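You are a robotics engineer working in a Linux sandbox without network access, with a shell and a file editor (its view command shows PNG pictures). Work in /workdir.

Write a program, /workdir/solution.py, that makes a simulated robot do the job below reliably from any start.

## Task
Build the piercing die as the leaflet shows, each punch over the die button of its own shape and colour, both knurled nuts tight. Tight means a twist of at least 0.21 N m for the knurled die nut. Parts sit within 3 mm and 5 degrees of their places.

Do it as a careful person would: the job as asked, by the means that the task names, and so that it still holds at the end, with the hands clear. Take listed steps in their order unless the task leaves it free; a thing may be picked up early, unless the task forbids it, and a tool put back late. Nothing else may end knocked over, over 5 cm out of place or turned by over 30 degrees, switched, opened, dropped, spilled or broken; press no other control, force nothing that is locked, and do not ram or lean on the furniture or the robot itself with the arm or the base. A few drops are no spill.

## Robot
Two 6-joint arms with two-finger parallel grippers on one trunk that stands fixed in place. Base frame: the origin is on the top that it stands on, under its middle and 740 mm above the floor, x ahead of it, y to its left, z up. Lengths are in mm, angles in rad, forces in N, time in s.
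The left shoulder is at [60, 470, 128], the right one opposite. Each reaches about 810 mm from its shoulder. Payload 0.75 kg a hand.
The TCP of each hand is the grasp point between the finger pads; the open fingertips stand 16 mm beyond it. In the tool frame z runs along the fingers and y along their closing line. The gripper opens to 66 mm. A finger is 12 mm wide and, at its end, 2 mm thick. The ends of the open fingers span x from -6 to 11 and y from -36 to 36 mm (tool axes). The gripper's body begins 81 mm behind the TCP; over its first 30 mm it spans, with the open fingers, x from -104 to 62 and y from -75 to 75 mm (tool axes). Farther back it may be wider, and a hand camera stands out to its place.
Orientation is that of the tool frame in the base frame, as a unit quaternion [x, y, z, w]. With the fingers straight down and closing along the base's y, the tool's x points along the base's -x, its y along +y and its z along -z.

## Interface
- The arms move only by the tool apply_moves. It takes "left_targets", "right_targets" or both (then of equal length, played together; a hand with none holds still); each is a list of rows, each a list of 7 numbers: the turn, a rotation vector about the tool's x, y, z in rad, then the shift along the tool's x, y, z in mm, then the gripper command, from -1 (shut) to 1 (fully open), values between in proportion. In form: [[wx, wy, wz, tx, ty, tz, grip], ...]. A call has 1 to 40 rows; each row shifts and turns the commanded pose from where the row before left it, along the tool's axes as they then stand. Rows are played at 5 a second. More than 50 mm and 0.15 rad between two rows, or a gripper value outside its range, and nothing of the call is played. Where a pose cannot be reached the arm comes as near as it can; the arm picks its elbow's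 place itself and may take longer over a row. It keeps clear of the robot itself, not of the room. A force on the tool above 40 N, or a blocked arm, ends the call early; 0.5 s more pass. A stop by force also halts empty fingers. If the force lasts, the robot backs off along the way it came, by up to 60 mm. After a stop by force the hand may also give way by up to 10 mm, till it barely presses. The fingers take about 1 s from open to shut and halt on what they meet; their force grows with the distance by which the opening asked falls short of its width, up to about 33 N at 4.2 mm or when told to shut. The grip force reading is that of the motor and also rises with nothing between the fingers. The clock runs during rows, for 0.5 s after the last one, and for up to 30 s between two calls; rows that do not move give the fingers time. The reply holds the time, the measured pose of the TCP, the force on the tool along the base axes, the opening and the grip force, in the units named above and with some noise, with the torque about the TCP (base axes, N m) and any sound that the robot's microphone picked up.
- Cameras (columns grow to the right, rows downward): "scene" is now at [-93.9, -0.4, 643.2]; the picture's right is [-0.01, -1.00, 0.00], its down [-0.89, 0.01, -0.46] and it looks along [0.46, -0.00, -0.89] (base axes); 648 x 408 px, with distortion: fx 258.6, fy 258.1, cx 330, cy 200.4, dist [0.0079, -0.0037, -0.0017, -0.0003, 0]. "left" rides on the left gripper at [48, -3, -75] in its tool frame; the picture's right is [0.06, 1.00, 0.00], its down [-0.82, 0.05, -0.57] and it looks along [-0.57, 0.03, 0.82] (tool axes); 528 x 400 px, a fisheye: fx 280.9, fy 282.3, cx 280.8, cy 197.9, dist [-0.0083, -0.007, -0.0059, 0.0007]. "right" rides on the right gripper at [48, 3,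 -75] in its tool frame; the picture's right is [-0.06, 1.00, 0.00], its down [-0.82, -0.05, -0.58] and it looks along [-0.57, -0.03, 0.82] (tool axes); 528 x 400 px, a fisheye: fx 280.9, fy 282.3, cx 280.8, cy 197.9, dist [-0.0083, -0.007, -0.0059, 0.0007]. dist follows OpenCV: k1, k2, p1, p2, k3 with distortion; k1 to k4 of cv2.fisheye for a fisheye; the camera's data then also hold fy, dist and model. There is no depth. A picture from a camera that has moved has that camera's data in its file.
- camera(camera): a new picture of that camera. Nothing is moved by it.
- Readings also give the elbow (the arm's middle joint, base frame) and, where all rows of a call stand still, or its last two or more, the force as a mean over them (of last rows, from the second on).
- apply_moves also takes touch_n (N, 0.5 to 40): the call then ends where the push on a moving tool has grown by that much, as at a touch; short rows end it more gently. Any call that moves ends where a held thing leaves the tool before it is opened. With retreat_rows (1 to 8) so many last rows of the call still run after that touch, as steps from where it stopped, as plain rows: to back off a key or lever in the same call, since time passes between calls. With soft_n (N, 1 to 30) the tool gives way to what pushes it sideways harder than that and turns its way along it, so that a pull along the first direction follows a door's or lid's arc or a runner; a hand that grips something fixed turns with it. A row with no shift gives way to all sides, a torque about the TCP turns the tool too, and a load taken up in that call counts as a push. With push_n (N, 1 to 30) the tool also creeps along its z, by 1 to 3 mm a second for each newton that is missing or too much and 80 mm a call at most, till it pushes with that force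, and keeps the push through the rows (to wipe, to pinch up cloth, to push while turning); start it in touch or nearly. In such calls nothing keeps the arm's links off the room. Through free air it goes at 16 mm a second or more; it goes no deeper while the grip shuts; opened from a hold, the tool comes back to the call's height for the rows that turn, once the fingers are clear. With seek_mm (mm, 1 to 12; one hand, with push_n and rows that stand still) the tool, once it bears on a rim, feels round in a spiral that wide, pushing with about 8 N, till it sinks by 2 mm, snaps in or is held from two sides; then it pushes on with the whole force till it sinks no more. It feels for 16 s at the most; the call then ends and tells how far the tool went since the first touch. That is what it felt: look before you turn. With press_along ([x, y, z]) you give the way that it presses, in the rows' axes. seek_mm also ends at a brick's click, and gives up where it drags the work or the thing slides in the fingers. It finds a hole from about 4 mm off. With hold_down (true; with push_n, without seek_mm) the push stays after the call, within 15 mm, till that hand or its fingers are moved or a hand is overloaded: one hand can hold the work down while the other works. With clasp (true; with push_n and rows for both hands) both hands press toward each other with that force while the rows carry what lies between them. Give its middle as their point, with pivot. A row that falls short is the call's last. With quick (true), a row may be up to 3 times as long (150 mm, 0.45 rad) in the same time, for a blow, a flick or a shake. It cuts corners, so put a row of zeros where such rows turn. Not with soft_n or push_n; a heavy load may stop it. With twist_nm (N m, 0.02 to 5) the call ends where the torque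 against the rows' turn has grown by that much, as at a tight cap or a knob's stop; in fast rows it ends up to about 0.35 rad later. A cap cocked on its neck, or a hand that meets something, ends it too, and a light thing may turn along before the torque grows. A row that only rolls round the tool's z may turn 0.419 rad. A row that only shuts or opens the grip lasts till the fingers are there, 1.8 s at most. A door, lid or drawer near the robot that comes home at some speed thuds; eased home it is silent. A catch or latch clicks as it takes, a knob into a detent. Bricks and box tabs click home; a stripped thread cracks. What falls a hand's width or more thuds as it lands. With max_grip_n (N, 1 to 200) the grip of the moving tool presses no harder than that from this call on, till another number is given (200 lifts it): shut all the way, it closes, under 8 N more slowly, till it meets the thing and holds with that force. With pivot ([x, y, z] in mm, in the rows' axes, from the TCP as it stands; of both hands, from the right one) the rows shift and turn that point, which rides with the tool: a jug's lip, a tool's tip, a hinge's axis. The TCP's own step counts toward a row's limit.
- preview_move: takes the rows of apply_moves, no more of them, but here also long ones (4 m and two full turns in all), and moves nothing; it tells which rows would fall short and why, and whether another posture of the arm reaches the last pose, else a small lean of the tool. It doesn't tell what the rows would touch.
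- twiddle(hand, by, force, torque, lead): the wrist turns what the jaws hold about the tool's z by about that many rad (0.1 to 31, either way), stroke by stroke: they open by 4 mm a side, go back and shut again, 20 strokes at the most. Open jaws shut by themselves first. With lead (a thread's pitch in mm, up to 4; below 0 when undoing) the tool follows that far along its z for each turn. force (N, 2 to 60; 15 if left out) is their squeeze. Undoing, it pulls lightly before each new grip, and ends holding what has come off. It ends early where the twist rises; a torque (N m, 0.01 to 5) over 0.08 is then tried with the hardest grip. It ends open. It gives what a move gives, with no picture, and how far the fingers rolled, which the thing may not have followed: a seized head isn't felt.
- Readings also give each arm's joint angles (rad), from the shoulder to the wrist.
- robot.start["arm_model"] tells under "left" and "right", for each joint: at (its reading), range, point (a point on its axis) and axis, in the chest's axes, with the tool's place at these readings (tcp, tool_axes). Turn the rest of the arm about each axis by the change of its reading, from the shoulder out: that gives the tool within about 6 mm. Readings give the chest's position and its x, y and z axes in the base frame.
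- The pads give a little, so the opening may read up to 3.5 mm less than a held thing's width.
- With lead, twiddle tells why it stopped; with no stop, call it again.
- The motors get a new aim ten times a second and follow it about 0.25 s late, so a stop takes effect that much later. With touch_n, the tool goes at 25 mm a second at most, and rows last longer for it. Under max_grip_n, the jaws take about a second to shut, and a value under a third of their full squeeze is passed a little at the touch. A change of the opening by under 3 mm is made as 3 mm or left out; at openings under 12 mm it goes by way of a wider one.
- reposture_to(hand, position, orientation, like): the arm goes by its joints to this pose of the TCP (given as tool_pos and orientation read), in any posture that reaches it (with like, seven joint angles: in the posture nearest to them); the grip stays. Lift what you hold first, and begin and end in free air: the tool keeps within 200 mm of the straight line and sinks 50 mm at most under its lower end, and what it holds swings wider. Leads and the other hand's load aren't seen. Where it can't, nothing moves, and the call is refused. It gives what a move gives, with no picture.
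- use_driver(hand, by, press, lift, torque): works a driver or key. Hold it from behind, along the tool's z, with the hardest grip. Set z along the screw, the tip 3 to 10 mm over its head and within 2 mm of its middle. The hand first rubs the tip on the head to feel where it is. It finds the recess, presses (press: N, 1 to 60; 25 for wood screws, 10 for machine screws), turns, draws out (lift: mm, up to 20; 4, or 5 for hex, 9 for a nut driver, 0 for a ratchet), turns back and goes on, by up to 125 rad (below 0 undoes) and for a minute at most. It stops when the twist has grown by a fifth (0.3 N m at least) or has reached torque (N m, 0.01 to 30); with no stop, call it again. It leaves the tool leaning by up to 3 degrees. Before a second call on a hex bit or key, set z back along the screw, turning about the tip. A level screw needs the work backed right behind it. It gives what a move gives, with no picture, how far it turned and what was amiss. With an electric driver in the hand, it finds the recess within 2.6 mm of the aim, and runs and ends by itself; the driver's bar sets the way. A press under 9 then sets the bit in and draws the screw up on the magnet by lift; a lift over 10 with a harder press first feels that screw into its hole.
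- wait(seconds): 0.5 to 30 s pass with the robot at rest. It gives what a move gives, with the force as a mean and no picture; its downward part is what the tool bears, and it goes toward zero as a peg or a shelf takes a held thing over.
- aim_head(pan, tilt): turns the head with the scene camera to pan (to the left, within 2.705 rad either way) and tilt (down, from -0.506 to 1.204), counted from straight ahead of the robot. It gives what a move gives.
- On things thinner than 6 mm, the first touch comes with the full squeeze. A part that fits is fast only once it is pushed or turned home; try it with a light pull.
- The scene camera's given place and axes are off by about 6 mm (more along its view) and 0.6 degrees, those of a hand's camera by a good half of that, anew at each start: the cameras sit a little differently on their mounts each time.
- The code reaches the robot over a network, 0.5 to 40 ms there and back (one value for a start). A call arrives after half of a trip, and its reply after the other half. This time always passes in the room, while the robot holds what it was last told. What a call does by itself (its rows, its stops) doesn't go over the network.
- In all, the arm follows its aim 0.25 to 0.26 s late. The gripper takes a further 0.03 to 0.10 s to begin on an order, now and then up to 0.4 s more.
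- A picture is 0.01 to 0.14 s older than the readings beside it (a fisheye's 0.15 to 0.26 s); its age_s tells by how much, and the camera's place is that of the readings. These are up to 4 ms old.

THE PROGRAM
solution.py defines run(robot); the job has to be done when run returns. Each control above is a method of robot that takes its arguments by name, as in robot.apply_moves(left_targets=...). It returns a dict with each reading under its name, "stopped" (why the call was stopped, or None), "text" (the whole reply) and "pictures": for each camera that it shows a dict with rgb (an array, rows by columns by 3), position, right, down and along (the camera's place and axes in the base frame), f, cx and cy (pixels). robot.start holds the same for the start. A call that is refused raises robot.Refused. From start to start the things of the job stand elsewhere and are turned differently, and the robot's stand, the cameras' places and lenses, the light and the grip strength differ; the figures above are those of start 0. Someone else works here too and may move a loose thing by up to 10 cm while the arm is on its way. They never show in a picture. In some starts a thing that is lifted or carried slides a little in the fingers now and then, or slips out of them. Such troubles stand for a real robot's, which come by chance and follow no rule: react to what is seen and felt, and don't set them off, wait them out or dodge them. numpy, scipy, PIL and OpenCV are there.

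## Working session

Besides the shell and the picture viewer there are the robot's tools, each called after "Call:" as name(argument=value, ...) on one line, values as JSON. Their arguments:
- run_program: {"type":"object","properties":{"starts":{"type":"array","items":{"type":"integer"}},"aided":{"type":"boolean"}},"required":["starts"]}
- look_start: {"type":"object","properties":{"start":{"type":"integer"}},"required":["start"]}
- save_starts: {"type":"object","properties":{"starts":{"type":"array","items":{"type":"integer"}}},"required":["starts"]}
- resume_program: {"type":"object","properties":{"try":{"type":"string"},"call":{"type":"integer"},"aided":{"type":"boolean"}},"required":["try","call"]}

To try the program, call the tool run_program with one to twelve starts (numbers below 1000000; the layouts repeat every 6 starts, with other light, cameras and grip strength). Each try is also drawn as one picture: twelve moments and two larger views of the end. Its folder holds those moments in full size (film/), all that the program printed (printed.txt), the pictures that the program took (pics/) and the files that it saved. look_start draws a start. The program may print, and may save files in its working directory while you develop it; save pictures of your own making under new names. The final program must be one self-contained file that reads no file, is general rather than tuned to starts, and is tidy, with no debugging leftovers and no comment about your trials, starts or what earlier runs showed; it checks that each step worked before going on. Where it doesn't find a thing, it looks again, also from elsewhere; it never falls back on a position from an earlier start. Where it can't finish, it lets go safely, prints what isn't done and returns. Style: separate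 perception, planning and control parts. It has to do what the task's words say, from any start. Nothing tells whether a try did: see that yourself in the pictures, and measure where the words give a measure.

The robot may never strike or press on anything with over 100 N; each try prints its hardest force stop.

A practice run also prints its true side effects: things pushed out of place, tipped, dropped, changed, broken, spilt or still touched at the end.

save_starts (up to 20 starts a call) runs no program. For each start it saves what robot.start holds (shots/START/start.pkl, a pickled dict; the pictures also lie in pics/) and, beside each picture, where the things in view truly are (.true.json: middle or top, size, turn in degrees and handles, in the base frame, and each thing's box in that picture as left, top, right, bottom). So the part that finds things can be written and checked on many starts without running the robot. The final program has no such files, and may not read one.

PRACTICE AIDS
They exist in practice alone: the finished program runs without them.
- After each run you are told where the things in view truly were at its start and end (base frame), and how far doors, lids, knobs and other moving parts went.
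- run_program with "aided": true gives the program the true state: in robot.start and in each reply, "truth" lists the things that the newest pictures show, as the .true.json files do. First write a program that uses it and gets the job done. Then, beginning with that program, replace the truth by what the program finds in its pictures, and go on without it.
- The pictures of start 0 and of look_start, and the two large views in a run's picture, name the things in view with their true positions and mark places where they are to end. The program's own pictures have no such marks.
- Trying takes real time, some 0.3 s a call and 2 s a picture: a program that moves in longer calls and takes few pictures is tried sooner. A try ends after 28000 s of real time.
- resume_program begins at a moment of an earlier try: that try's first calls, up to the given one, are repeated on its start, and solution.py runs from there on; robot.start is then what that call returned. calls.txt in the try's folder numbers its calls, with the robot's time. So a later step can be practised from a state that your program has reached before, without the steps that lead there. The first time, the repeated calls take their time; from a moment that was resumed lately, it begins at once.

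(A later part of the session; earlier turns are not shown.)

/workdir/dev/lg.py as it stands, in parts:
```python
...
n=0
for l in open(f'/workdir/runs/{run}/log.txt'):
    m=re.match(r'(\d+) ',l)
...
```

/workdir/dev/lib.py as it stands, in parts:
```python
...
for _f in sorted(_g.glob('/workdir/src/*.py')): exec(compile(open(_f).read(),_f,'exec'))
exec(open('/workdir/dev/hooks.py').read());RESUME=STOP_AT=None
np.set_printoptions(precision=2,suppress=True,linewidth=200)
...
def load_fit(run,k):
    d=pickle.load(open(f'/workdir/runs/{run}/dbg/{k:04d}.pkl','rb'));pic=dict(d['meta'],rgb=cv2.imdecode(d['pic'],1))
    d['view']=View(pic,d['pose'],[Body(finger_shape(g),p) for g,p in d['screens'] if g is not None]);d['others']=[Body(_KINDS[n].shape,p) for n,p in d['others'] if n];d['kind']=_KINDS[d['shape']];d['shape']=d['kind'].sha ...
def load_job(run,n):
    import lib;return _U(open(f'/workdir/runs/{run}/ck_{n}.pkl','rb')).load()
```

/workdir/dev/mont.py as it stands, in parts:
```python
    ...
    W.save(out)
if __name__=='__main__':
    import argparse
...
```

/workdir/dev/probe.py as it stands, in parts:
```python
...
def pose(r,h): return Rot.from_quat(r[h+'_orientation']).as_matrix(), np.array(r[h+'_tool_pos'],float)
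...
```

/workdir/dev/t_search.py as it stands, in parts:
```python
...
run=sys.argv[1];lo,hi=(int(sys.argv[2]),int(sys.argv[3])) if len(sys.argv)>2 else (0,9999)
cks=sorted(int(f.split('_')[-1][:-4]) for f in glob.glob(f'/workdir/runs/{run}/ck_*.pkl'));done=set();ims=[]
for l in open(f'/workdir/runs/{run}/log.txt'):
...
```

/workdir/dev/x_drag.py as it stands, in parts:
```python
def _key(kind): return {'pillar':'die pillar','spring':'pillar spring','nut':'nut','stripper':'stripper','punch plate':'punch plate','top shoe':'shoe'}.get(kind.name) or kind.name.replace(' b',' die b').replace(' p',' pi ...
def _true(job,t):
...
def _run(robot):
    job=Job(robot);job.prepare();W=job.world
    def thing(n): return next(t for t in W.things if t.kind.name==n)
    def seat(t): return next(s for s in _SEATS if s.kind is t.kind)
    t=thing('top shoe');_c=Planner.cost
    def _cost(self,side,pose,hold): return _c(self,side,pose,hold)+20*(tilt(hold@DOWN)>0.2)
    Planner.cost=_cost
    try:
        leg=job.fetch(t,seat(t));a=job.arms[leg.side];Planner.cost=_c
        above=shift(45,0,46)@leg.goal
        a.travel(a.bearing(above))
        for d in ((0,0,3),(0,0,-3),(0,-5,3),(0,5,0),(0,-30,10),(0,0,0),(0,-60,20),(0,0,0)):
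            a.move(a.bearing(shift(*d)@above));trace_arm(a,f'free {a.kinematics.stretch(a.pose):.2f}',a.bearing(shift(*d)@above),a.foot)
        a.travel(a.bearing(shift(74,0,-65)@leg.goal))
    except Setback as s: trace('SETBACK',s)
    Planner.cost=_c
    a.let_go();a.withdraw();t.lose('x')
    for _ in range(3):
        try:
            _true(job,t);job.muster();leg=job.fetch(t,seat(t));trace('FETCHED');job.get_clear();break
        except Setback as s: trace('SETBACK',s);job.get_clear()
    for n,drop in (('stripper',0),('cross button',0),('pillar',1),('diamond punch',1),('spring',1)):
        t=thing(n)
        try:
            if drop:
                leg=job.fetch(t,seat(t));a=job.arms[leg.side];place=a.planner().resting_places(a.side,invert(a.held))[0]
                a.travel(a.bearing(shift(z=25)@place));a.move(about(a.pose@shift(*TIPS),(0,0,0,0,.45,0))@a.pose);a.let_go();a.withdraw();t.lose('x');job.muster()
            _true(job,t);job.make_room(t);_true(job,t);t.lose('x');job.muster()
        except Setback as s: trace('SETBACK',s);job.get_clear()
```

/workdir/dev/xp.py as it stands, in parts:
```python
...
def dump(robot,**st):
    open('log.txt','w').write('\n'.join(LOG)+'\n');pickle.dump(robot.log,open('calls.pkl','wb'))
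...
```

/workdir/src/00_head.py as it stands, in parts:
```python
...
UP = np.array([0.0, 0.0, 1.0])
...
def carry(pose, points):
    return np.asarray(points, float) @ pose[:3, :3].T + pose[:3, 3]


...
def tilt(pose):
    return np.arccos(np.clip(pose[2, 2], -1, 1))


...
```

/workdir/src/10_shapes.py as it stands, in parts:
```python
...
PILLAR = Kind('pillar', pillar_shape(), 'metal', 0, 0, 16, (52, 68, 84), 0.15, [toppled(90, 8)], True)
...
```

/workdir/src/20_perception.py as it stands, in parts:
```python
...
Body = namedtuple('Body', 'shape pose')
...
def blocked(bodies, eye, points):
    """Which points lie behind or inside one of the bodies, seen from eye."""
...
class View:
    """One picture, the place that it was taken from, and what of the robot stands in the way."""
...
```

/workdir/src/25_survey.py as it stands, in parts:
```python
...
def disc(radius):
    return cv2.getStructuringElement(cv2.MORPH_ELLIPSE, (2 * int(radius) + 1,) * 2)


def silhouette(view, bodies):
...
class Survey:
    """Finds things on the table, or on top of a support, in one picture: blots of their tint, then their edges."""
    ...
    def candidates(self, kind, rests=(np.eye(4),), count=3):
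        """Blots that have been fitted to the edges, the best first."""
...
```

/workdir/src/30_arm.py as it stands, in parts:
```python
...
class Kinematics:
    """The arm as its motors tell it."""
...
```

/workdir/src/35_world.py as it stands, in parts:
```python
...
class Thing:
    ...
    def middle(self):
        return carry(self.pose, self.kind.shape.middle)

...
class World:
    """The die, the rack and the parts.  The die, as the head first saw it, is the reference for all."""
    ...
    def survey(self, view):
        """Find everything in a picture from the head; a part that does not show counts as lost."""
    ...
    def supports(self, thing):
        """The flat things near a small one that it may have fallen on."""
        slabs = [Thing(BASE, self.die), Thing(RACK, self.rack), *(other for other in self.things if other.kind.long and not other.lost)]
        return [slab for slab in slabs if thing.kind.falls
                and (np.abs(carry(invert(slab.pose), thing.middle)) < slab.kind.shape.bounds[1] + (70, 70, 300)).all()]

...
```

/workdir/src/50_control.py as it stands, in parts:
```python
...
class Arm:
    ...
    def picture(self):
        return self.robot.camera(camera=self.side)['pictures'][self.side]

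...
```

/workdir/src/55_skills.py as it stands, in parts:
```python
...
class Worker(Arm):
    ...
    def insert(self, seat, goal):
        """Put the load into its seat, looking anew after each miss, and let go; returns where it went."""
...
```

```bash
cd /workdir && cat src/20_perception.py
```

```text
# =============================================================== perception

Body = namedtuple('Body', 'shape pose')
Fit = namedtuple('Fit', 'pose quality count information scores')
Seen = namedtuple('Seen', 'points pixels normals lengths labels')
ORIENTATIONS = 8


def blocked(bodies, eye, points):
    """Which points lie behind or inside one of the bodies, seen from eye."""
    hidden = np.zeros(len(points), bool)
    for shape, pose in bodies:
        back = invert(pose)
        start = carry(back, eye)
        rays = carry(back, points) - start
        lengths = (rays ** 2).sum(1)
        for solid in shape.solids:
            towards = solid.centre - start
            reach = np.clip(rays @ towards / lengths, 0, 1)
            near = np.flatnonzero(((rays * reach[:, None] - towards) ** 2).sum(1) < solid.radius ** 2)
            if len(near):
                speed = rays[near] @ solid.normals.T
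                speed[np.abs(speed) < 1e-9] = 1e-9
                meets = (solid.offsets - 0.2 - solid.normals @ start) / speed
                enter = np.where(speed < 0, meets, 0).max(1)
                leave = np.where(speed > 0, meets, 1).min(1)
                hidden[near] |= np.maximum(enter, 0) < np.minimum(leave, 1)
    return hidden


def gain(brightness):
    """How much more a step counts in the dark."""
    return ((np.maximum(brightness, 0) + 4) / 104) ** -0.4


class View:
    """One picture, the place that it was taken from, and what of the robot stands in the way."""

    def __init__(self, picture, pose=None, screens=()):
        self.picture = picture
        self.image = picture['rgb'].astype(np.float32)
        self.pose = self.stated_pose(picture) if pose is None else pose
        self.screens = list(screens)
        self._ridges = {}

    @staticmethod
    def stated_pose(picture):
        axes = np.array([picture['right'], picture['down'], picture['along']]).T
        return frame(nearest_rotation(axes), picture['position'])

    def project(self, points):
        x, y, z = np.moveaxis(carry(invert(self.pose), points), -1, 0)
        picture = self.picture
        k = picture.get('dist', np.zeros(5))
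        if picture.get('model') == 'fisheye':
            radius = np.hypot(x, y) + 1e-9
            angle = np.minimum(np.arctan2(radius, z), 1.5)
            a2 = angle * angle
            scale = angle * (1 + a2 * (k[0] + a2 * (k[1] + a2 * (k[2] + a2 * k[3])))) / radius
            u, v = x * scale, y * scale
        else:
            x, y = (np.clip(side / np.maximum(z, 1e-3), -2.5, 2.5) for side in (x, y))
            r2 = x * x + y * y
            scale = 1 + r2 * (k[0] + r2 * (k[1] + r2 * k[4]))
            u = x * scale + 2 * k[2] * x * y + k[3] * (r2 + 2 * x * x)
            v = y * scale + k[2] * (r2 + 2 * y * y) + 2 * k[3] * x * y
        return np.stack([picture['f'] * u + picture['cx'],
                         picture.get('fy', picture['f']) * v + picture['cy']], -1)

    def covers(self, pixels, margin=4):
        rows, columns = self.image.shape[:2]
        inside = ((pixels > margin) & (pixels < (columns - 1 - margin, rows - 1 - margin))).all(-1)
        if self.picture.get('model') == 'fisheye':
            off_centre = pixels - (self.picture['cx'], self.picture['cy'])
            inside &= np.linalg.norm(off_centre, axis=-1) < 0.98 * self.picture['f'] - margin
        return inside

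    def shows(self, points, others=()):
        return self.covers(self.project(points)) & ~blocked([*self.screens, *others], self.pose[:3, 3], points)

    def colours(self, pixels):
        grid = np.atleast_2d(pixels[..., 0]).astype(np.float32), np.atleast_2d(pixels[..., 1]).astype(np.float32)
        values = cv2.remap(self.image, *grid, cv2.INTER_CUBIC, borderMode=cv2.BORDER_REPLICATE)
        return values.reshape(*pixels.shape[:-1], 3)

    def edges_of(self, shape, pose, others=()):
        """The edges of a shape that this view would show if it stood at pose."""
        edges = shape.edges(carry(invert(pose), self.pose[:3, 3]))
        points = carry(pose, edges.points)
        pixels = self.project(points)
        along = self.project(carry(pose, edges.points + 0.1 * edges.tangents)) - pixels
        length = np.linalg.norm(along, axis=1)
        normals = np.c_[-along[:, 1], along[:, 0]] / (length[:, None] + 1e-9)
        apart = ((self.project(points + np.outer(edges.rises, pose[:3, 2])) - pixels) * normals).sum(1)
        keep = np.flatnonzero(self.covers(pixels) & (length > 0.015) & ((edges.rises == 0) | (np.abs(apart) > 3)))
        keep = keep[~blocked([Body(shape, pose), *self.screens, *others], self.pose[:3, 3], points[keep])]
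        return Seen(points[keep], pixels[keep], normals[keep], length[keep], edges.labels[keep])

    def nearest_edges(self, pixels, normals, reach):
        """Offset and strength of the likeliest brightness step along each normal."""
        steps = np.arange(-reach - 2, reach + 2.01, 0.5)
        line = pixels[:, None] + steps[None, :, None] * normals[:, None]
        sideways = (normals[:, ::-1] * (1, -1))[:, None]
        profile = sum(self.colours(line + side * sideways) for side in (-1, 0, 1)) / 3
        slope = np.linalg.norm(gaussian_filter1d(profile, 1.0, axis=1, order=1), axis=2) * 2
        peaks = np.zeros(slope.shape, bool)
        peaks[:, 1:-1] = (slope[:, 1:-1] > slope[:, :-2]) & (slope[:, 1:-1] >= slope[:, 2:])
        strength = slope * gain(gaussian_filter1d(profile.mean(2), 3.0, axis=1))
        peaks &= (strength > 4) & (np.abs(steps) <= reach)
        merit = np.where(peaks, np.sqrt(strength) * np.exp(-0.5 * (steps / (0.7 * reach)) ** 2), 0)
        rows, best = np.arange(len(pixels)), np.clip(merit.argmax(1), 1, len(steps) - 2)
        before, peak, after = (slope[rows, best + k] for k in (-1, 0, 1))
        bend = np.minimum(before - 2 * peak + after, -1e-6)
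        found = merit.max(1) > 0
        return np.where(found, steps[best] + 0.25 * (before - after) / bend, 0), np.where(found, strength[rows, best], 0)

    def ridges(self, slack):
        """Per direction, how clearly an edge runs within slack pixels of each pixel."""
        if slack not in self._ridges:
            smooth = cv2.GaussianBlur(self.image, (0, 0), 0.9)
            gx, gy = cv2.Sobel(smooth, -1, 1, 0) / 8, cv2.Sobel(smooth, -1, 0, 1) / 8
            xx, yy, xy = (gx * gx).sum(2), (gy * gy).sum(2), (gx * gy).sum(2)
            size = np.sqrt(xx + yy) + 1e-6
            clarity = size ** 2 / (size ** 2 + (6 / gain(smooth.mean(2))) ** 2)
            disc = cv2.getStructuringElement(cv2.MORPH_ELLIPSE, (2 * slack + 1, 2 * slack + 1))
            maps = []
            for angle in np.arange(ORIENTATIONS) * np.pi / ORIENTATIONS:
                c, s = float(np.cos(angle)), float(np.sin(angle))
                share = (xx * c * c + 2 * xy * c * s + yy * s * s) / size ** 2
                maps.append(cv2.GaussianBlur(cv2.dilate(clarity * share ** 4, disc), (0, 0), 0.5 + 0.4 * slack))
            maps = np.array(maps)
            self._ridges[slack] = maps - 0.5 * maps.mean(0)
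        return self._ridges[slack]


def pixel_motion(view, seen, pivot):
    """How far each seen edge moves along its normal per unit of twist about pivot."""
    steps = np.r_[[0.01] * 3, [1e-4] * 3]
    return np.array([((view.project(carry(about(pivot, twist), seen.points)) - seen.pixels) * seen.normals).sum(1)
                     for twist in np.diag(steps)]).T / steps


def align(view, shape, start, expected, pivot, covariance, others=(), reaches=(4, 3, 2, 2, 1.5)):
    """Pull a shape from start onto the picture's edges, held by a Gaussian belief round expected."""
    stiffness = np.linalg.inv(covariance)
    pose = start
    for reach in reaches:
        seen = view.edges_of(shape, pose, others)
        if len(seen.points) < 8:
            return Fit(pose, 0.0, 0, np.zeros((6, 6)), {})
        offsets, strengths = view.nearest_edges(seen.pixels, seen.normals, reach)
        motion = pixel_motion(view, seen, pivot)
        strayed = to_twist(invert(pivot) @ pose @ invert(expected) @ pivot)
        step = np.zeros(6)
        for round_ in range(6):
            misses = offsets - motion @ step
            scale = reach * (0.5 if round_ < 2 else 0.28)
            weights = strengths / (strengths + 15) / (1 + (misses / scale) ** 2)
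            information = (motion.T * weights) @ motion
            step = np.linalg.solve(information + stiffness, (motion.T * weights) @ offsets - stiffness @ strayed)
        pose = about(pivot, step) @ pose
    blur = np.hypot(0.8, shape.roughness * view.picture['f'] / distance(view.pose, pose))
    scores = strengths ** 2 / (strengths ** 2 + 50) * np.exp(-0.5 * ((offsets - motion @ step) / blur) ** 2)
    by_label = {str(label): scores[seen.labels == label] for label in np.unique(seen.labels)}
    return Fit(pose, float(np.average(scores, weights=seen.lengths)), len(scores), information, by_label)


def sweep(view, shape, expected, pivot, covariance, others=(), keep=3):
    """Try the shape all over the believed range; returns the best few poses and the grid's slack."""
    seen = view.edges_of(shape, expected, others)
    if len(seen.points) < 8:
        return [expected], 1
    seen = Seen(*(column[::max(1, len(seen.points) // 110)] for column in seen))
    motion = pixel_motion(view, seen, pivot)
    root = np.linalg.cholesky(covariance)
    power, modes = np.linalg.eigh(root.T @ motion.T @ motion @ root / len(motion))
    sizes, modes = np.sqrt(np.maximum(power[-3:], 0)), (root @ modes)[:, -3:]
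    pitch = 1.3
    while np.prod(2 * np.round(3 * sizes / pitch) + 1) > 5000:
        pitch *= 1.2
    counts = np.round(3 * sizes / pitch).astype(int)
    grid = np.stack(np.meshgrid(*(np.arange(-n, n + 1) for n in counts), indexing='ij'), -1).reshape(-1, 3)
    deviations = grid * pitch / np.maximum(sizes, 1e-6)
    twists = deviations @ modes.T
    local = carry(invert(pivot), seen.points)[None]
    swing = np.cross(twists[:, None, 3:], local)
    moved = local + twists[:, None, :3] + swing + 0.5 * np.cross(twists[:, None, 3:], swing)
    pixels = view.project(carry(pivot, moved))
    slack = int(round(0.7 * pitch))
    maps = view.ridges(slack)
    bins = np.round(np.arctan2(seen.normals[:, 1], seen.normals[:, 0]) / np.pi * ORIENTATIONS).astype(int)
    at = np.clip(np.round(pixels).astype(int), 0, (maps.shape[2] - 1, maps.shape[1] - 1))
    scores = (maps[bins % ORIENTATIONS, at[..., 1], at[..., 0]] * view.covers(pixels)) @ seen.lengths / seen.lengths.sum()
    scores -= 0.003 * (deviations ** 2).sum(1)
    poses, floor = [], 0.7 * scores.max()
    while len(poses) < keep and (not poses or scores.max() > floor):
        best = scores.argmax()
        poses.append(about(pivot, twists[best]) @ expected)
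        scores[np.abs(grid - grid[best]).max(1) <= 2] = -9
    return poses, slack


def locate(view, shape, expected, covariance, others=(), pivot=None):
    """Find a shape near an expected pose.  The covariance is taken in pivot's axes, else the shape's own."""
    pivot = expected if pivot is None else pivot
    starts, slack = sweep(view, shape, expected, pivot, covariance, others)
    reaches = (*np.arange(2 + 2 * slack, 4, -2), 4, 3, 2, 2, 1.5)
    fits = [align(view, shape, start, expected, pivot, covariance, others, reaches) for start in starts]
    return max(fits, key=lambda fit: fit.quality)


def simplest(fits, margin=0.09):
    """The first of some fits that none of the others beats clearly."""
    return next(fit for fit in fits if fit.quality > max(fit.quality for fit in fits) - margin)


def label_score(fit, *labels):
    scores = [fit.scores[label] for label in labels if label in fit.scores]
    return float(np.concatenate(scores).mean()) if scores else 0.0


def find_mount(pictures, stated):
    """The camera's pose in the fingers' frame, from pictures (with their gaps) of the fingers."""
    mount, covariance = stated, spread(4, 5, 0, 0)
    for picture, gap in pictures * 2:
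        whole, outlines = finger_shape(round(gap, 1)), Shape()
        outlines.pieces = whole.pieces
        fit = locate(View(picture, mount), outlines, np.eye(4), covariance)
        if fit.quality > 0.4:
            posterior = np.linalg.inv(np.linalg.inv(covariance) + fit.information)
            mount, covariance = invert(fit.pose) @ mount, posterior + spread(0.1, 0.1, 0, 0)
    return mount
```

```bash
cd /workdir && grep -hE " TRUE |FOUND" runs/02[346]*/log.txt runs/025_start18/log.txt | cut -c1-150 | head -100 | awk '{print}' | sed 's/die \[.*//' | tr -d ' ' | tr '\n' ' ' | cut -c1-6000
```

```text
99TRUE[([217.0,-193.0,8.0],84.0,90),([70.0,-267.0,56.0],90.0,0)] 102FOUNDpillar[-92.-137.8.]90[-94.8-187.38.-67.170.667.1] 134TRUE[([217.0,-193.0,8.0],84.0,90),([70.0,-267.0,56.0],79.0,0)] 143FOUNDpillar[215.-189.8.]90[164.5-182.88.5.689.9-5.6] 224TRUE[([140.0,135.0,55.0],114.0,0),([70.0,-267.0,56.0],79.0,0)] 239FOUNDpillar[-95.-170.8.]90[-92.3-119.8.71.467.9-71.4] 259TRUE[([140.0,135.0,55.0],114.0,0),([70.0,-267.0,56.0],79.0,0)] 276FOUNDpillar[-100.2.8.]90[-104.9-48.88.-64.972.64.9] 282TRUE[([140.0,135.0,55.0],114.0,0),([70.0,-267.0,56.0],79.0,0)] 296FOUNDpillar[-100.-2.8.]90[-94.648.98.73.766.4-73.7] 302TRUE[([140.0,135.0,55.0],114.0,0),([70.0,-267.0,56.0],79.0,0)] 316FOUNDpillar[-100.-5.8.]90[-105.5-55.68.-65.71.965.] 322TRUE[([140.0,135.0,55.0],114.0,0),([70.0,-267.0,56.0],79.0,0)] 335FOUNDpillar[-100.-3.8.]90[-105.4-53.58.-65.71.965.] 341TRUE[([140.0,135.0,55.0],114.0,0),([70.0,-267.0,56.0],79.0,0)] 353FOUNDpillar[-100.2.8.]90[-105.-48.58.-64.972.64.9] 101TRUE[([230.0,355.0,56.0],-90.0,0),([321.0,203.0,8.0],13.0,90)] 104FOUNDpillar[235.285.56.]0[234.6284.95.0.0.89.3] 141TRUE[([154.0,332.0,8.0],95.0,90),([321.0,203.0,8.0],13.0,90)] 144FOUNDpillar[190.339.8.]90[240.3342.88.125.14.7-125.1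] 155TRUE[([154.0,332.0,8.0],95.0,90),([321.0,203.0,8.0],13.0,90)] 158FOUNDpillar[232.286.68.]0[232.4286.17.50.0.89.3] 167TRUE[([154.0,332.0,8.0],95.0,90),([321.0,203.0,8.0],13.0,90)] 170FOUNDpillar[233.286.64.]0[232.6285.813.0.0.89.3] 179TRUE[([154.0,332.0,8.0],95.0,90),([321.0,203.0,8.0],13.0,90)] 182FOUNDpillar[232.286.64.]0[232.2285.713.20.0.89.3] 191TRUE[([154.0,332.0,8.0],95.0,90),([321.0,203.0,8.0],13.0,90)] 194FOUNDpillar[231.285.72.]0[231.5285.421.0.0.89.3] 96TRUE[([70.0,-305.0,56.0],102.0,0),([70.0,-267.0,56.0],90.0,0)] 101FOUNDpillar[75.-303.56.]00 135TRUE[([70.0,-306.0,56.0],101.0,0),([-21.0,-361.0,8.0],92.0,90)] 143FOUNDpillar[-14.-361.8.]90-178 172TRUE[([200.0,-79.0,14.0],108.0,90),([249.0,83.0,23.0],55.0,0)] 177FOUNDspring[205.-76.13.]9018 208TRUE[([200.0,-79.0,14.0],108.0,90),([293.0,77.0,14.0],81.0,90)] 213FOUNDspring[297.80.13.]90-8 249TRUE[([202.0,-333.0,9.0],93.0,84)] 254FOUNDroundpunch[206.-329.9.]84175 288TRUE[([164.0,-225.0,9.0],-143.0,82)] 322NOTFOUNDthediamondpunchisnowheretobeseen 356TRUE[([73.0,-210.0,59.0],79.0,0)] 387NOTFOUNDthecrosspunchisnowheretobeseen 400TRUE[([201.0,-241.0,10.0],102.0,0)] 405FOUNDroundbutton[206.-238.10.]077 434TRUE[([106.0,-186.0,10.0],6.0,0)] 439FOUNDdiamondbutton[111.-183.10.]0112 471TRUE[([160.0,-307.0,10.0],61.0,0)] 476FOUNDcrossbutton[165.-304.10.]0119 507TRUE[([262.0,244.0,10.0],-105.0,0),([333.0,200.0,10.0],-88.0,0)] 512FOUNDnut[335.204.9.]0-58 541TRUE[([261.0,207.0,10.0],-108.0,0),([333.0,200.0,10.0],-88.0,0)] 546FOUNDnut[263.211.9.]0-72 580TRUE[([263.0,-118.0,5.0],90.0,0)] 585FOUNDstripper[267.-115.5.]093 96TRUE[([230.0,355.0,56.0],-90.0,0),([474.0,280.0,8.0],-6.0,90)] 124FOUNDpillar[404.-90.8.]90-87 159TRUE[([158.0,320.0,8.0],97.0,90),([474.0,280.0,8.0],-6.0,90)] 167FOUNDpillar[162.323.8.]907 196TRUE[([69.0,208.0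,14.0],-145.0,90),([71.0,78.0,23.0],-91.0,0)] 201FOUNDspring[74.208.13.]90-56 227TRUE[([69.0,208.0,14.0],-145.0,90),([75.0,122.0,14.0],-172.0,90)] 232FOUNDspring[79.124.13.]90-81 266TRUE[([184.0,137.0,9.0],-91.0,84)] 271FOUNDroundpunch[188.138.9.]84-178 302TRUE[([226.0,139.0,25.0],-103.0,0)] 307FOUNDdiamondpunch[231.140.25.]00 341TRUE[([338.0,178.0,10.0],-102.0,85)] 346FOUNDcrosspunch[343.179.10.]85-12 375TRUE[([53.0,140.0,10.0],-146.0,0)] 380FOUNDroundbutton[58.141.10.]0-116 409TRUE[([169.0,211.0,10.0],-110.0,0)] 414FOUNDdiamondbutton[174.212.10.]0-55 443TRUE[([186.0,304.0,10.0],81.0,180)] 448FOUNDcrossbutton[191.304.10.]0-62 479TRUE[([45.0,-112.0,10.0],75.0,0),([62.0,-266.0,10.0],110.0,0)] 484FOUNDnut[49.-111.9.]0-31 513TRUE[([45.0,-112.0,10.0],75.0,0),([115.0,-280.0,15.0],60.0,150)] 544NOTFOUNDthenutisnowheretobeseen 575TRUE[([-22.0,263.0,5.0],-76.0,0)] 580FOUNDstripper[-17.264.5.]0-62 286TRUE[([179.0,-222.0,10.0],59.0,0)] 291FOUNDroundbutton[177.-234.10.]0[177.1-233.60.-0.-0.56.4] 474TRUE[([226.0,-253.0,12.0],178.0,90)] 479FOUNDcrossbutton[224.-264.12.]90[223.7-273.912.-68.270.68.2] 890TRUE[([227.0,49.0,13.0],92.0,115)] 1087TRUE[([227.0,49.0,13.0],92.0,115)] 1282TRUE[([227.0,49.0,13.0],92.0,115)] 1477TRUE[([227.0,49.0,13.0],92.0,115)] 1672TRUE[([227.0,49.0,13.0],92.0,115)] 1867TRUE[([227.0,49.0,13.0],92.0,115)] 254TRUE[([62.0,156.0,10.0],-94.0,0)] 259FOUNDroundbutton[66.160.10.]0[65.6159.80.0.0.-3.9] 378TRUE[([170.0,208.0,10.0],-110.0,0)] 383FOUNDdiamondbutton[173.213.10.]0[172.9212.8-0.0.0.69.6] 483TRUE[([153.0,349.0,10.0],-84.0,0)] 488FOUNDcrossbutton[155.353.10.]0[155.353.1-0.0.0.8.4] 742TRUE[([160.0,84.0,45.0],-74.0,0),([77.0,81.0,23.0],-91.0,0)] 747FOUNDspring[80.85.23.]0[80.485.2-0.-0.-0.0.] 940TRUE[([235.0,136.0,9.0],-147.0,84)] 946FOUNDroundpunch[238.141.9.]84[226.4163.46.845.375.-50.3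] 
```

```bash
cd /workdir && cat > dev/t_cands.py <<'E'
"""collect search candidates with truth: python3 dev/t_cands.py RUN ..."""
import sys,os,re,glob;sys.path.insert(0,'/workdir/dev')
from lib import *
def cases(run):
    cks=sorted(int(f.split('_')[-1][:-4]) for f in glob.glob(f'/workdir/runs/{run}/ck_*.pkl'));done=set();true=[]
    for l in open(f'/workdir/runs/{run}/log.txt'):
        if ' TRUE ' in l: true=[np.array(t[0]) for t in eval(l[l.index('[('):l.index(')]')+2])]
        m=re.match(r'(\d+) fit#(\d+) search ([a-z ]+?) \d',l)
        if not m or m[1] in done or m[3] in('punch plate','top shoe') and len(done)>8: continue
        done.add(m[1]);d=load_fit(run,int(m[2]))
        if cks:
            W=load_job(run,max(c for c in cks if c<int(m[1]))).world
            ts=[t for t in W.things if t.kind.name==m[3] and not t.seat];t=next((t for t in ts if t.lost),ts[0])
        else:
            if m[3]!='pillar' or int(m[1])>390: continue
            true=[np.array([144,248,8.])]
            st=pickle.load(open('/workdir/shots/21/start.pkl','rb'));W=World([Kinematics(st,s).shoulder for s in('left','right')])
            if not hasattr(cases,'W'): W.survey(View(st['pictures']['scene']));cases.W=W
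            W=cases.W
            for k in (51,61,81):
                for b in load_fit(run,k)['others']:
                    for t in W.things:
                        if t.kind.shape is b.shape and t.kind.name in('top shoe','cross button','stripper'): t.pose=b.pose
            t=min((t for t in W.things if t.kind is PILLAR),key=lambda t:t.pose[1,3]);t.pose=d['expected']
        t.lost=True
        yield int(m[2]),W,t,d['view'],true
def features(s,f):
    inside=silhouette(s.view,[Body(f.kind.shape,f.pose)]);px=s.view.picture['f']/np.linalg.norm(f.middle-s.view.pose[:3,3])
    ring=cv2.dilate(inside,disc(max(3,8*px)))-cv2.dilate(inside,disc(max(1,2*px)));T=s.shares[f.kind.tint]
    return dict(seen=(inside*s.open).sum()/(inside.sum()+1),fill=(T*inside*s.open).sum()/((inside*s.open).sum()+1),fillthing=(s.shares['thing']*inside*s.open).sum()/((inside*s.open).sum()+1),
                ring=(T*ring*s.open).sum()/((ring*s.open).sum()+1),ringthing=(s.shares['thing']*ring*s.open).sum()/((ring*s.open).sum()+1),ringopen=(ring*s.open).sum()/(ring.sum()+1))
if __name__=='__main__':
  for run in sys.argv[1:]:
    rows=[]
    for k,W,t,view,true in cases(run):
        bodies=W.bodies()
        for sup in [None,*W.supports(t)]:
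            s=Survey(view,bodies,sup)
            for f in s.candidates(t.kind,[np.eye(4),*t.kind.falls],2 if sup else 3):
                core=carry(f.pose,t.kind.shape.core)
                if blocked(bodies,1e5*UP,core).mean()>0.35 or f.quality<0.3: continue
                rows.append(dict(run=run,k=k,kind=t.kind.name,scene=view.image.shape[1]>600,sup=sup and sup.kind.name,mid=f.middle,tilt=tilt(f.pose),merit=f.merit,q=f.quality,
                    true=any(np.linalg.norm((f.middle-p)[:2])<15 and abs(f.middle[2]-p[2])<8 for p in true),**features(s,f)))
    pickle.dump(rows,open(f'/tmp/cands_{run}.pkl','wb'));print(run,len(rows),flush=True)
E
export OMP_NUM_THREADS=1 OPENBLAS_NUM_THREADS=1
(python3 dev/t_cands.py 027_start21 024_start13 026_start21 026_start19 > /tmp/c1.txt 2>&1 &) ; python3 dev/t_cands.py 024_start15 026_start22 023_start12 > /tmp/c2.txt 2>&1; cat /tmp/c1.txt /tmp/c2.txt
```

```text
027_start21 258
024_start15 367
026_start22 65
023_start12 144
```

```bash
cd /workdir && sleep 120; cat /tmp/c1.txt; cat > /tmp/a.py <<'E'
import pickle,glob,numpy as np
R=[r for f in sorted(glob.glob('/tmp/cands_*.pkl')) for r in pickle.load(open(f,'rb'))]
def s(r): return f"{r['run'][1:3]}_{r['run'][9:]}:{r['k']} {r['kind'][:9]} {r['sup'] or ''} {r['mid'].round().astype(int)} t{np.degrees(r['tilt']):.0f} m{r['merit']:.2f} q{r['q']:.2f} seen{r['seen']:.2f} fill{r['fill']:.2f}/{r['fillthing']:.2f} ring{r['ring']:.2f}/{r['ringthing']:.2f}"
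H=[r for r in R if not r['scene']]
best={}
for r in H:
    if r['true']: best[r['run'],r['k']]=max(best.get((r['run'],r['k']),r),r,key=lambda r:r['merit'])
T=list(best.values())
print(len(T),'true; lowest:')
for r in sorted(T,key=lambda r:r['merit'])[:22]: print(s(r))
F=[r for r in H if not r['true'] and r['q']>0.5 and -90<r['mid'][0]<380]
print(len(F),'false')
for r in sorted(F,key=lambda r:-(r['fill']-r['ring'])*r['q']*min(1,r['seen']/0.7))[:26]: print(s(r))
E
python3 /tmp/a.py
```

```text
027_start21 258
024_start13 291
026_start21 56
026_start19 37
48 true; lowest:
24_13:60 diamond p  [ 165 -218    9] t83 m0.09 q0.33 seen0.43 fill0.58/0.65 ring0.14/0.22
24_13:76 diamond p  [ 167 -218    9] t83 m0.09 q0.34 seen0.41 fill0.62/0.69 ring0.16/0.26
24_13:66 diamond p  [ 168 -221    9] t83 m0.22 q0.58 seen0.60 fill0.72/0.76 ring0.06/0.15
24_15:137 stripper  [-17 264   5] t0 m0.23 q0.79 seen1.00 fill0.22/1.00 ring0.00/0.27
24_15:123 nut  [ 125 -278   10] t180 m0.28 q0.58 seen0.58 fill0.86/0.94 ring0.04/0.11
26_22:86 stripper  [ 18 282   5] t0 m0.28 q0.79 seen0.99 fill0.29/1.00 ring0.01/0.31
24_15:130 nut  [ 124 -278   10] t180 m0.29 q0.58 seen0.60 fill0.86/0.94 ring0.05/0.10
27_21:51 pillar  [147 253   8] t90 m0.32 q0.62 seen0.74 fill0.90/0.91 ring0.19/0.21
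27_21:53 pillar  [147 252   8] t90 m0.33 q0.63 seen0.73 fill0.90/0.90 ring0.23/0.26
27_21:61 pillar  [145 252   8] t90 m0.34 q0.71 seen0.65 fill0.81/0.85 ring0.11/0.14
24_15:126 nut  [ 120 -279   10] t0 m0.34 q0.45 seen0.87 fill0.87/0.95 ring0.15/0.20
24_15:119 nut  [ 120 -279    9] t0 m0.35 q0.46 seen0.86 fill0.89/0.97 ring0.15/0.19
24_13:114 diamond b  [ 111 -183   10] t0 m0.36 q0.71 seen0.81 fill0.50/0.86 ring0.01/0.03
26_21:67 diamond b  [173 213  10] t0 m0.40 q0.83 seen1.00 fill0.41/0.79 ring0.02/0.09
24_15:98 diamond b  [174 212  10] t0 m0.43 q0.79 seen1.00 fill0.48/0.79 ring0.02/0.08
24_15:112 nut  [  49 -111    9] t0 m0.43 q0.78 seen1.00 fill0.44/0.90 ring0.00/0.00
24_15:91 round but  [ 58 141  10] t0 m0.44 q0.78 seen0.76 fill0.62/1.00 ring0.06/0.31
24_15:46 pillar  [164 321   8] t90 m0.44 q0.69 seen1.00 fill0.84/0.87 ring0.04/0.07
24_15:63 spring  [ 79 124  14] t90 m0.44 q0.61 seen1.00 fill0.89/1.00 ring0.02/0.14
26_22:113 spring  [-28 172  13] t90 m0.44 q0.61 seen1.00 fill0.88/1.00 ring0.01/0.13
23_12:31 pillar  [ 215 -189    8] t90 m0.45 q0.66 seen0.96 fill0.70/0.72 ring0.12/0.12
26_21:169 round pun  [238 141   9] t84 m0.46 q0.85 seen1.00 fill0.82/0.99 ring0.01/0.06
108 false
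24_15:46 pillar rack [243 324  41] t88 m0.37 q0.64 seen0.89 fill0.94/0.01 ring0.40/0.02
24_13:122 cross but  [  46 -135   12] t90 m0.29 q0.54 seen0.52 fill0.87/0.96 ring0.03/0.19
27_21:78 pillar rack [214 336  40] t89 m0.27 q0.57 seen0.96 fill0.92/0.02 ring0.33/0.08
24_15:46 pillar rack [243 325  41] t92 m0.36 q0.63 seen0.91 fill0.93/0.01 ring0.40/0.02
23_12:80 pillar  [ 150 -142    8] t90 m0.36 q0.55 seen0.96 fill0.96/0.97 ring0.39/0.41
23_12:73 pillar  [ 149 -140    8] t90 m0.36 q0.56 seen0.97 fill0.95/0.96 ring0.40/0.41
24_15:32 pillar  [379 175   8] t90 m0.32 q0.66 seen1.00 fill0.90/0.91 ring0.44/0.44
24_15:26 pillar  [380 174   8] t90 m0.34 q0.63 seen1.00 fill0.98/0.99 ring0.49/0.50
23_12:66 pillar  [ 149 -139    8] t90 m0.36 q0.56 seen0.97 fill0.95/0.96 ring0.41/0.42
24_15:26 pillar  [380 172   8] t90 m0.34 q0.64 seen1.00 fill0.98/0.99 ring0.51/0.52
24_13:122 cross but  [  47 -135   12] t90 m0.27 q0.51 seen0.49 fill0.90/0.98 ring0.04/0.21
24_15:32 pillar  [380 172   8] t90 m0.31 q0.65 seen1.00 fill0.92/0.92 ring0.46/0.47
26_22:116 spring  [121 220  23] t0 m0.39 q0.57 seen1.00 fill0.76/0.95 ring0.24/0.33
23_12:21 pillar rack [  54 -248   41] t90 m0.27 q0.54 seen0.85 fill0.99/0.02 ring0.44/0.05
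23_12:73 pillar  [ 149 -139    8] t90 m0.34 q0.53 seen0.97 fill0.95/0.96 ring0.40/0.41
23_12:80 pillar  [ 150 -141    8] t90 m0.34 q0.52 seen0.97 fill0.95/0.96 ring0.39/0.40
27_21:55 pillar  [378 177   8] t90 m0.33 q0.61 seen1.00 fill0.99/0.99 ring0.51/0.52
27_21:55 pillar  [378 179   8] t90 m0.32 q0.60 seen1.00 fill0.98/0.99 ring0.50/0.51
23_12:21 pillar  [-90 -95   8] t90 m0.43 q0.66 seen0.99 fill0.97/0.98 ring0.54/0.56
27_21:78 pillar  [377 179   8] t90 m0.31 q0.59 seen1.00 fill0.99/0.99 ring0.50/0.52
23_12:66 pillar  [ 149 -139    8] t90 m0.34 q0.52 seen0.98 fill0.95/0.96 ring0.40/0.42
27_21:78 pillar  [377 177   8] t90 m0.32 q0.59 seen1.00 fill0.99/0.99 ring0.51/0.53
27_21:59 pillar  [379 179   8] t90 m0.33 q0.59 seen1.00 fill0.99/0.99 ring0.52/0.53
23_12:21 pillar  [-90 -93   8] t90 m0.40 q0.62 seen0.99 fill0.97/0.98 ring0.53/0.55
26_21:169 round pun  [229 159   9] t84 m0.13 q0.51 seen0.66 fill0.67/0.90 ring0.11/0.19
27_21:57 pillar  [380 179   8] t90 m0.32 q0.59 seen1.00 fill1.00/1.00 ring0.54/0.57
```

```bash
cd /workdir && cat >> /tmp/a.py <<'E'
print('---- false passing')
for r in sorted([r for r in H if not r['true'] and r['q']>0.5 and r['fillthing']>0.5 and min(r['ring'],r['ringthing'])<0.32],key=lambda r:-r['merit'])[:20]: print(s(r))
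print('---- scene true')
best={}
for r in R:
    if r['true'] and r['scene']: best[r['run'],r['k']]=max(best.get((r['run'],r['k']),r),r,key=lambda r:r['merit'])
for r in sorted(best.values(),key=lambda r:r['fillthing']-r['ring'])[:5]: print(s(r))
print(sum(r['scene'] and not r['true'] for r in R),sum(r['scene'] and not r['true'] and r['fillthing']>0.5 and min(r['ring'],r['ringthing'])<0.32 for r in R))
E
python3 /tmp/a.py | sed -n '/---- false/,$p'; grep -n "def core" -A8 src/10_shapes.py
```

```text
---- false passing
26_22:116 spring  [-17 179  23] t0 m0.39 q0.51 seen0.96 fill0.74/0.82 ring0.28/0.37
26_22:116 spring  [121 220  23] t0 m0.39 q0.57 seen1.00 fill0.76/0.95 ring0.24/0.33
24_15:49 pillar  [ 408 -191    8] t90 m0.33 q0.57 seen0.87 fill0.70/0.71 ring0.26/0.26
24_13:122 cross but  [  46 -135   12] t90 m0.29 q0.54 seen0.52 fill0.87/0.96 ring0.03/0.19
24_13:122 cross but  [  47 -135   12] t90 m0.27 q0.51 seen0.49 fill0.90/0.98 ring0.04/0.21
27_21:67 pillar  [408 212   8] t90 m0.26 q0.52 seen1.00 fill0.67/0.68 ring0.19/0.19
26_22:116 spring  [-36 144  13] t90 m0.19 q0.51 seen1.00 fill0.49/0.52 ring0.16/0.19
24_13:60 diamond p  [384 238   9] t83 m0.15 q0.53 seen0.78 fill0.34/0.73 ring0.29/0.52
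24_13:72 diamond p  [-89 -31   9] t83 m0.14 q0.57 seen0.98 fill0.40/1.00 ring0.14/0.94
26_21:169 round pun  [229 159   9] t84 m0.13 q0.51 seen0.66 fill0.67/0.90 ring0.11/0.19
24_13:72 diamond p  [-89 -28   9] t83 m0.12 q0.52 seen1.00 fill0.38/1.00 ring0.11/0.82
24_15:70 round pun  [201 139   9] t84 m0.12 q0.50 seen1.00 fill0.48/0.63 ring0.12/0.17
26_22:86 stripper  [  5 249   5] t0 m0.11 q0.53 seen0.84 fill0.32/0.93 ring0.04/0.41
26_22:86 stripper  [  5 250   5] t0 m0.10 q0.51 seen0.85 fill0.32/0.93 ring0.03/0.41
24_15:91 round but  [ 394 -156   10] t0 m0.10 q0.56 seen0.99 fill0.20/0.77 ring0.14/0.56
---- scene true
24_13:57 diamond p  [ 169 -225    9] t83 m0.22 q0.88 seen0.64 fill0.44/0.53 ring0.00/0.00
24_13:73 diamond p  [ 169 -225    9] t83 m0.23 q0.89 seen0.64 fill0.45/0.56 ring0.00/0.02
24_13:26 pillar  [ -18 -360    8] t90 m0.43 q0.70 seen0.90 fill0.67/0.72 ring0.14/0.17
24_15:43 pillar  [162 318   8] t90 m0.39 q0.65 seen0.93 fill0.60/0.64 ring0.01/0.03
24_15:96 diamond b  [174 213  10] t0 m0.47 q0.87 seen1.00 fill0.37/0.65 ring0.00/0.04
404 142
145:    def core(self):
146-        """Points along the shape's longest way through."""
147-        size = np.ptp(self.corners, axis=0)
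148-        return self.middle + np.outer(np.linspace(-0.42, 0.42, 10), size * (size == size.max()))
149-
150-
151-def base_shape():
152-    shape = Shape(2.0)
153-    shape.plate(216.6, 96.2, 7.7, BASE_TOP)
```

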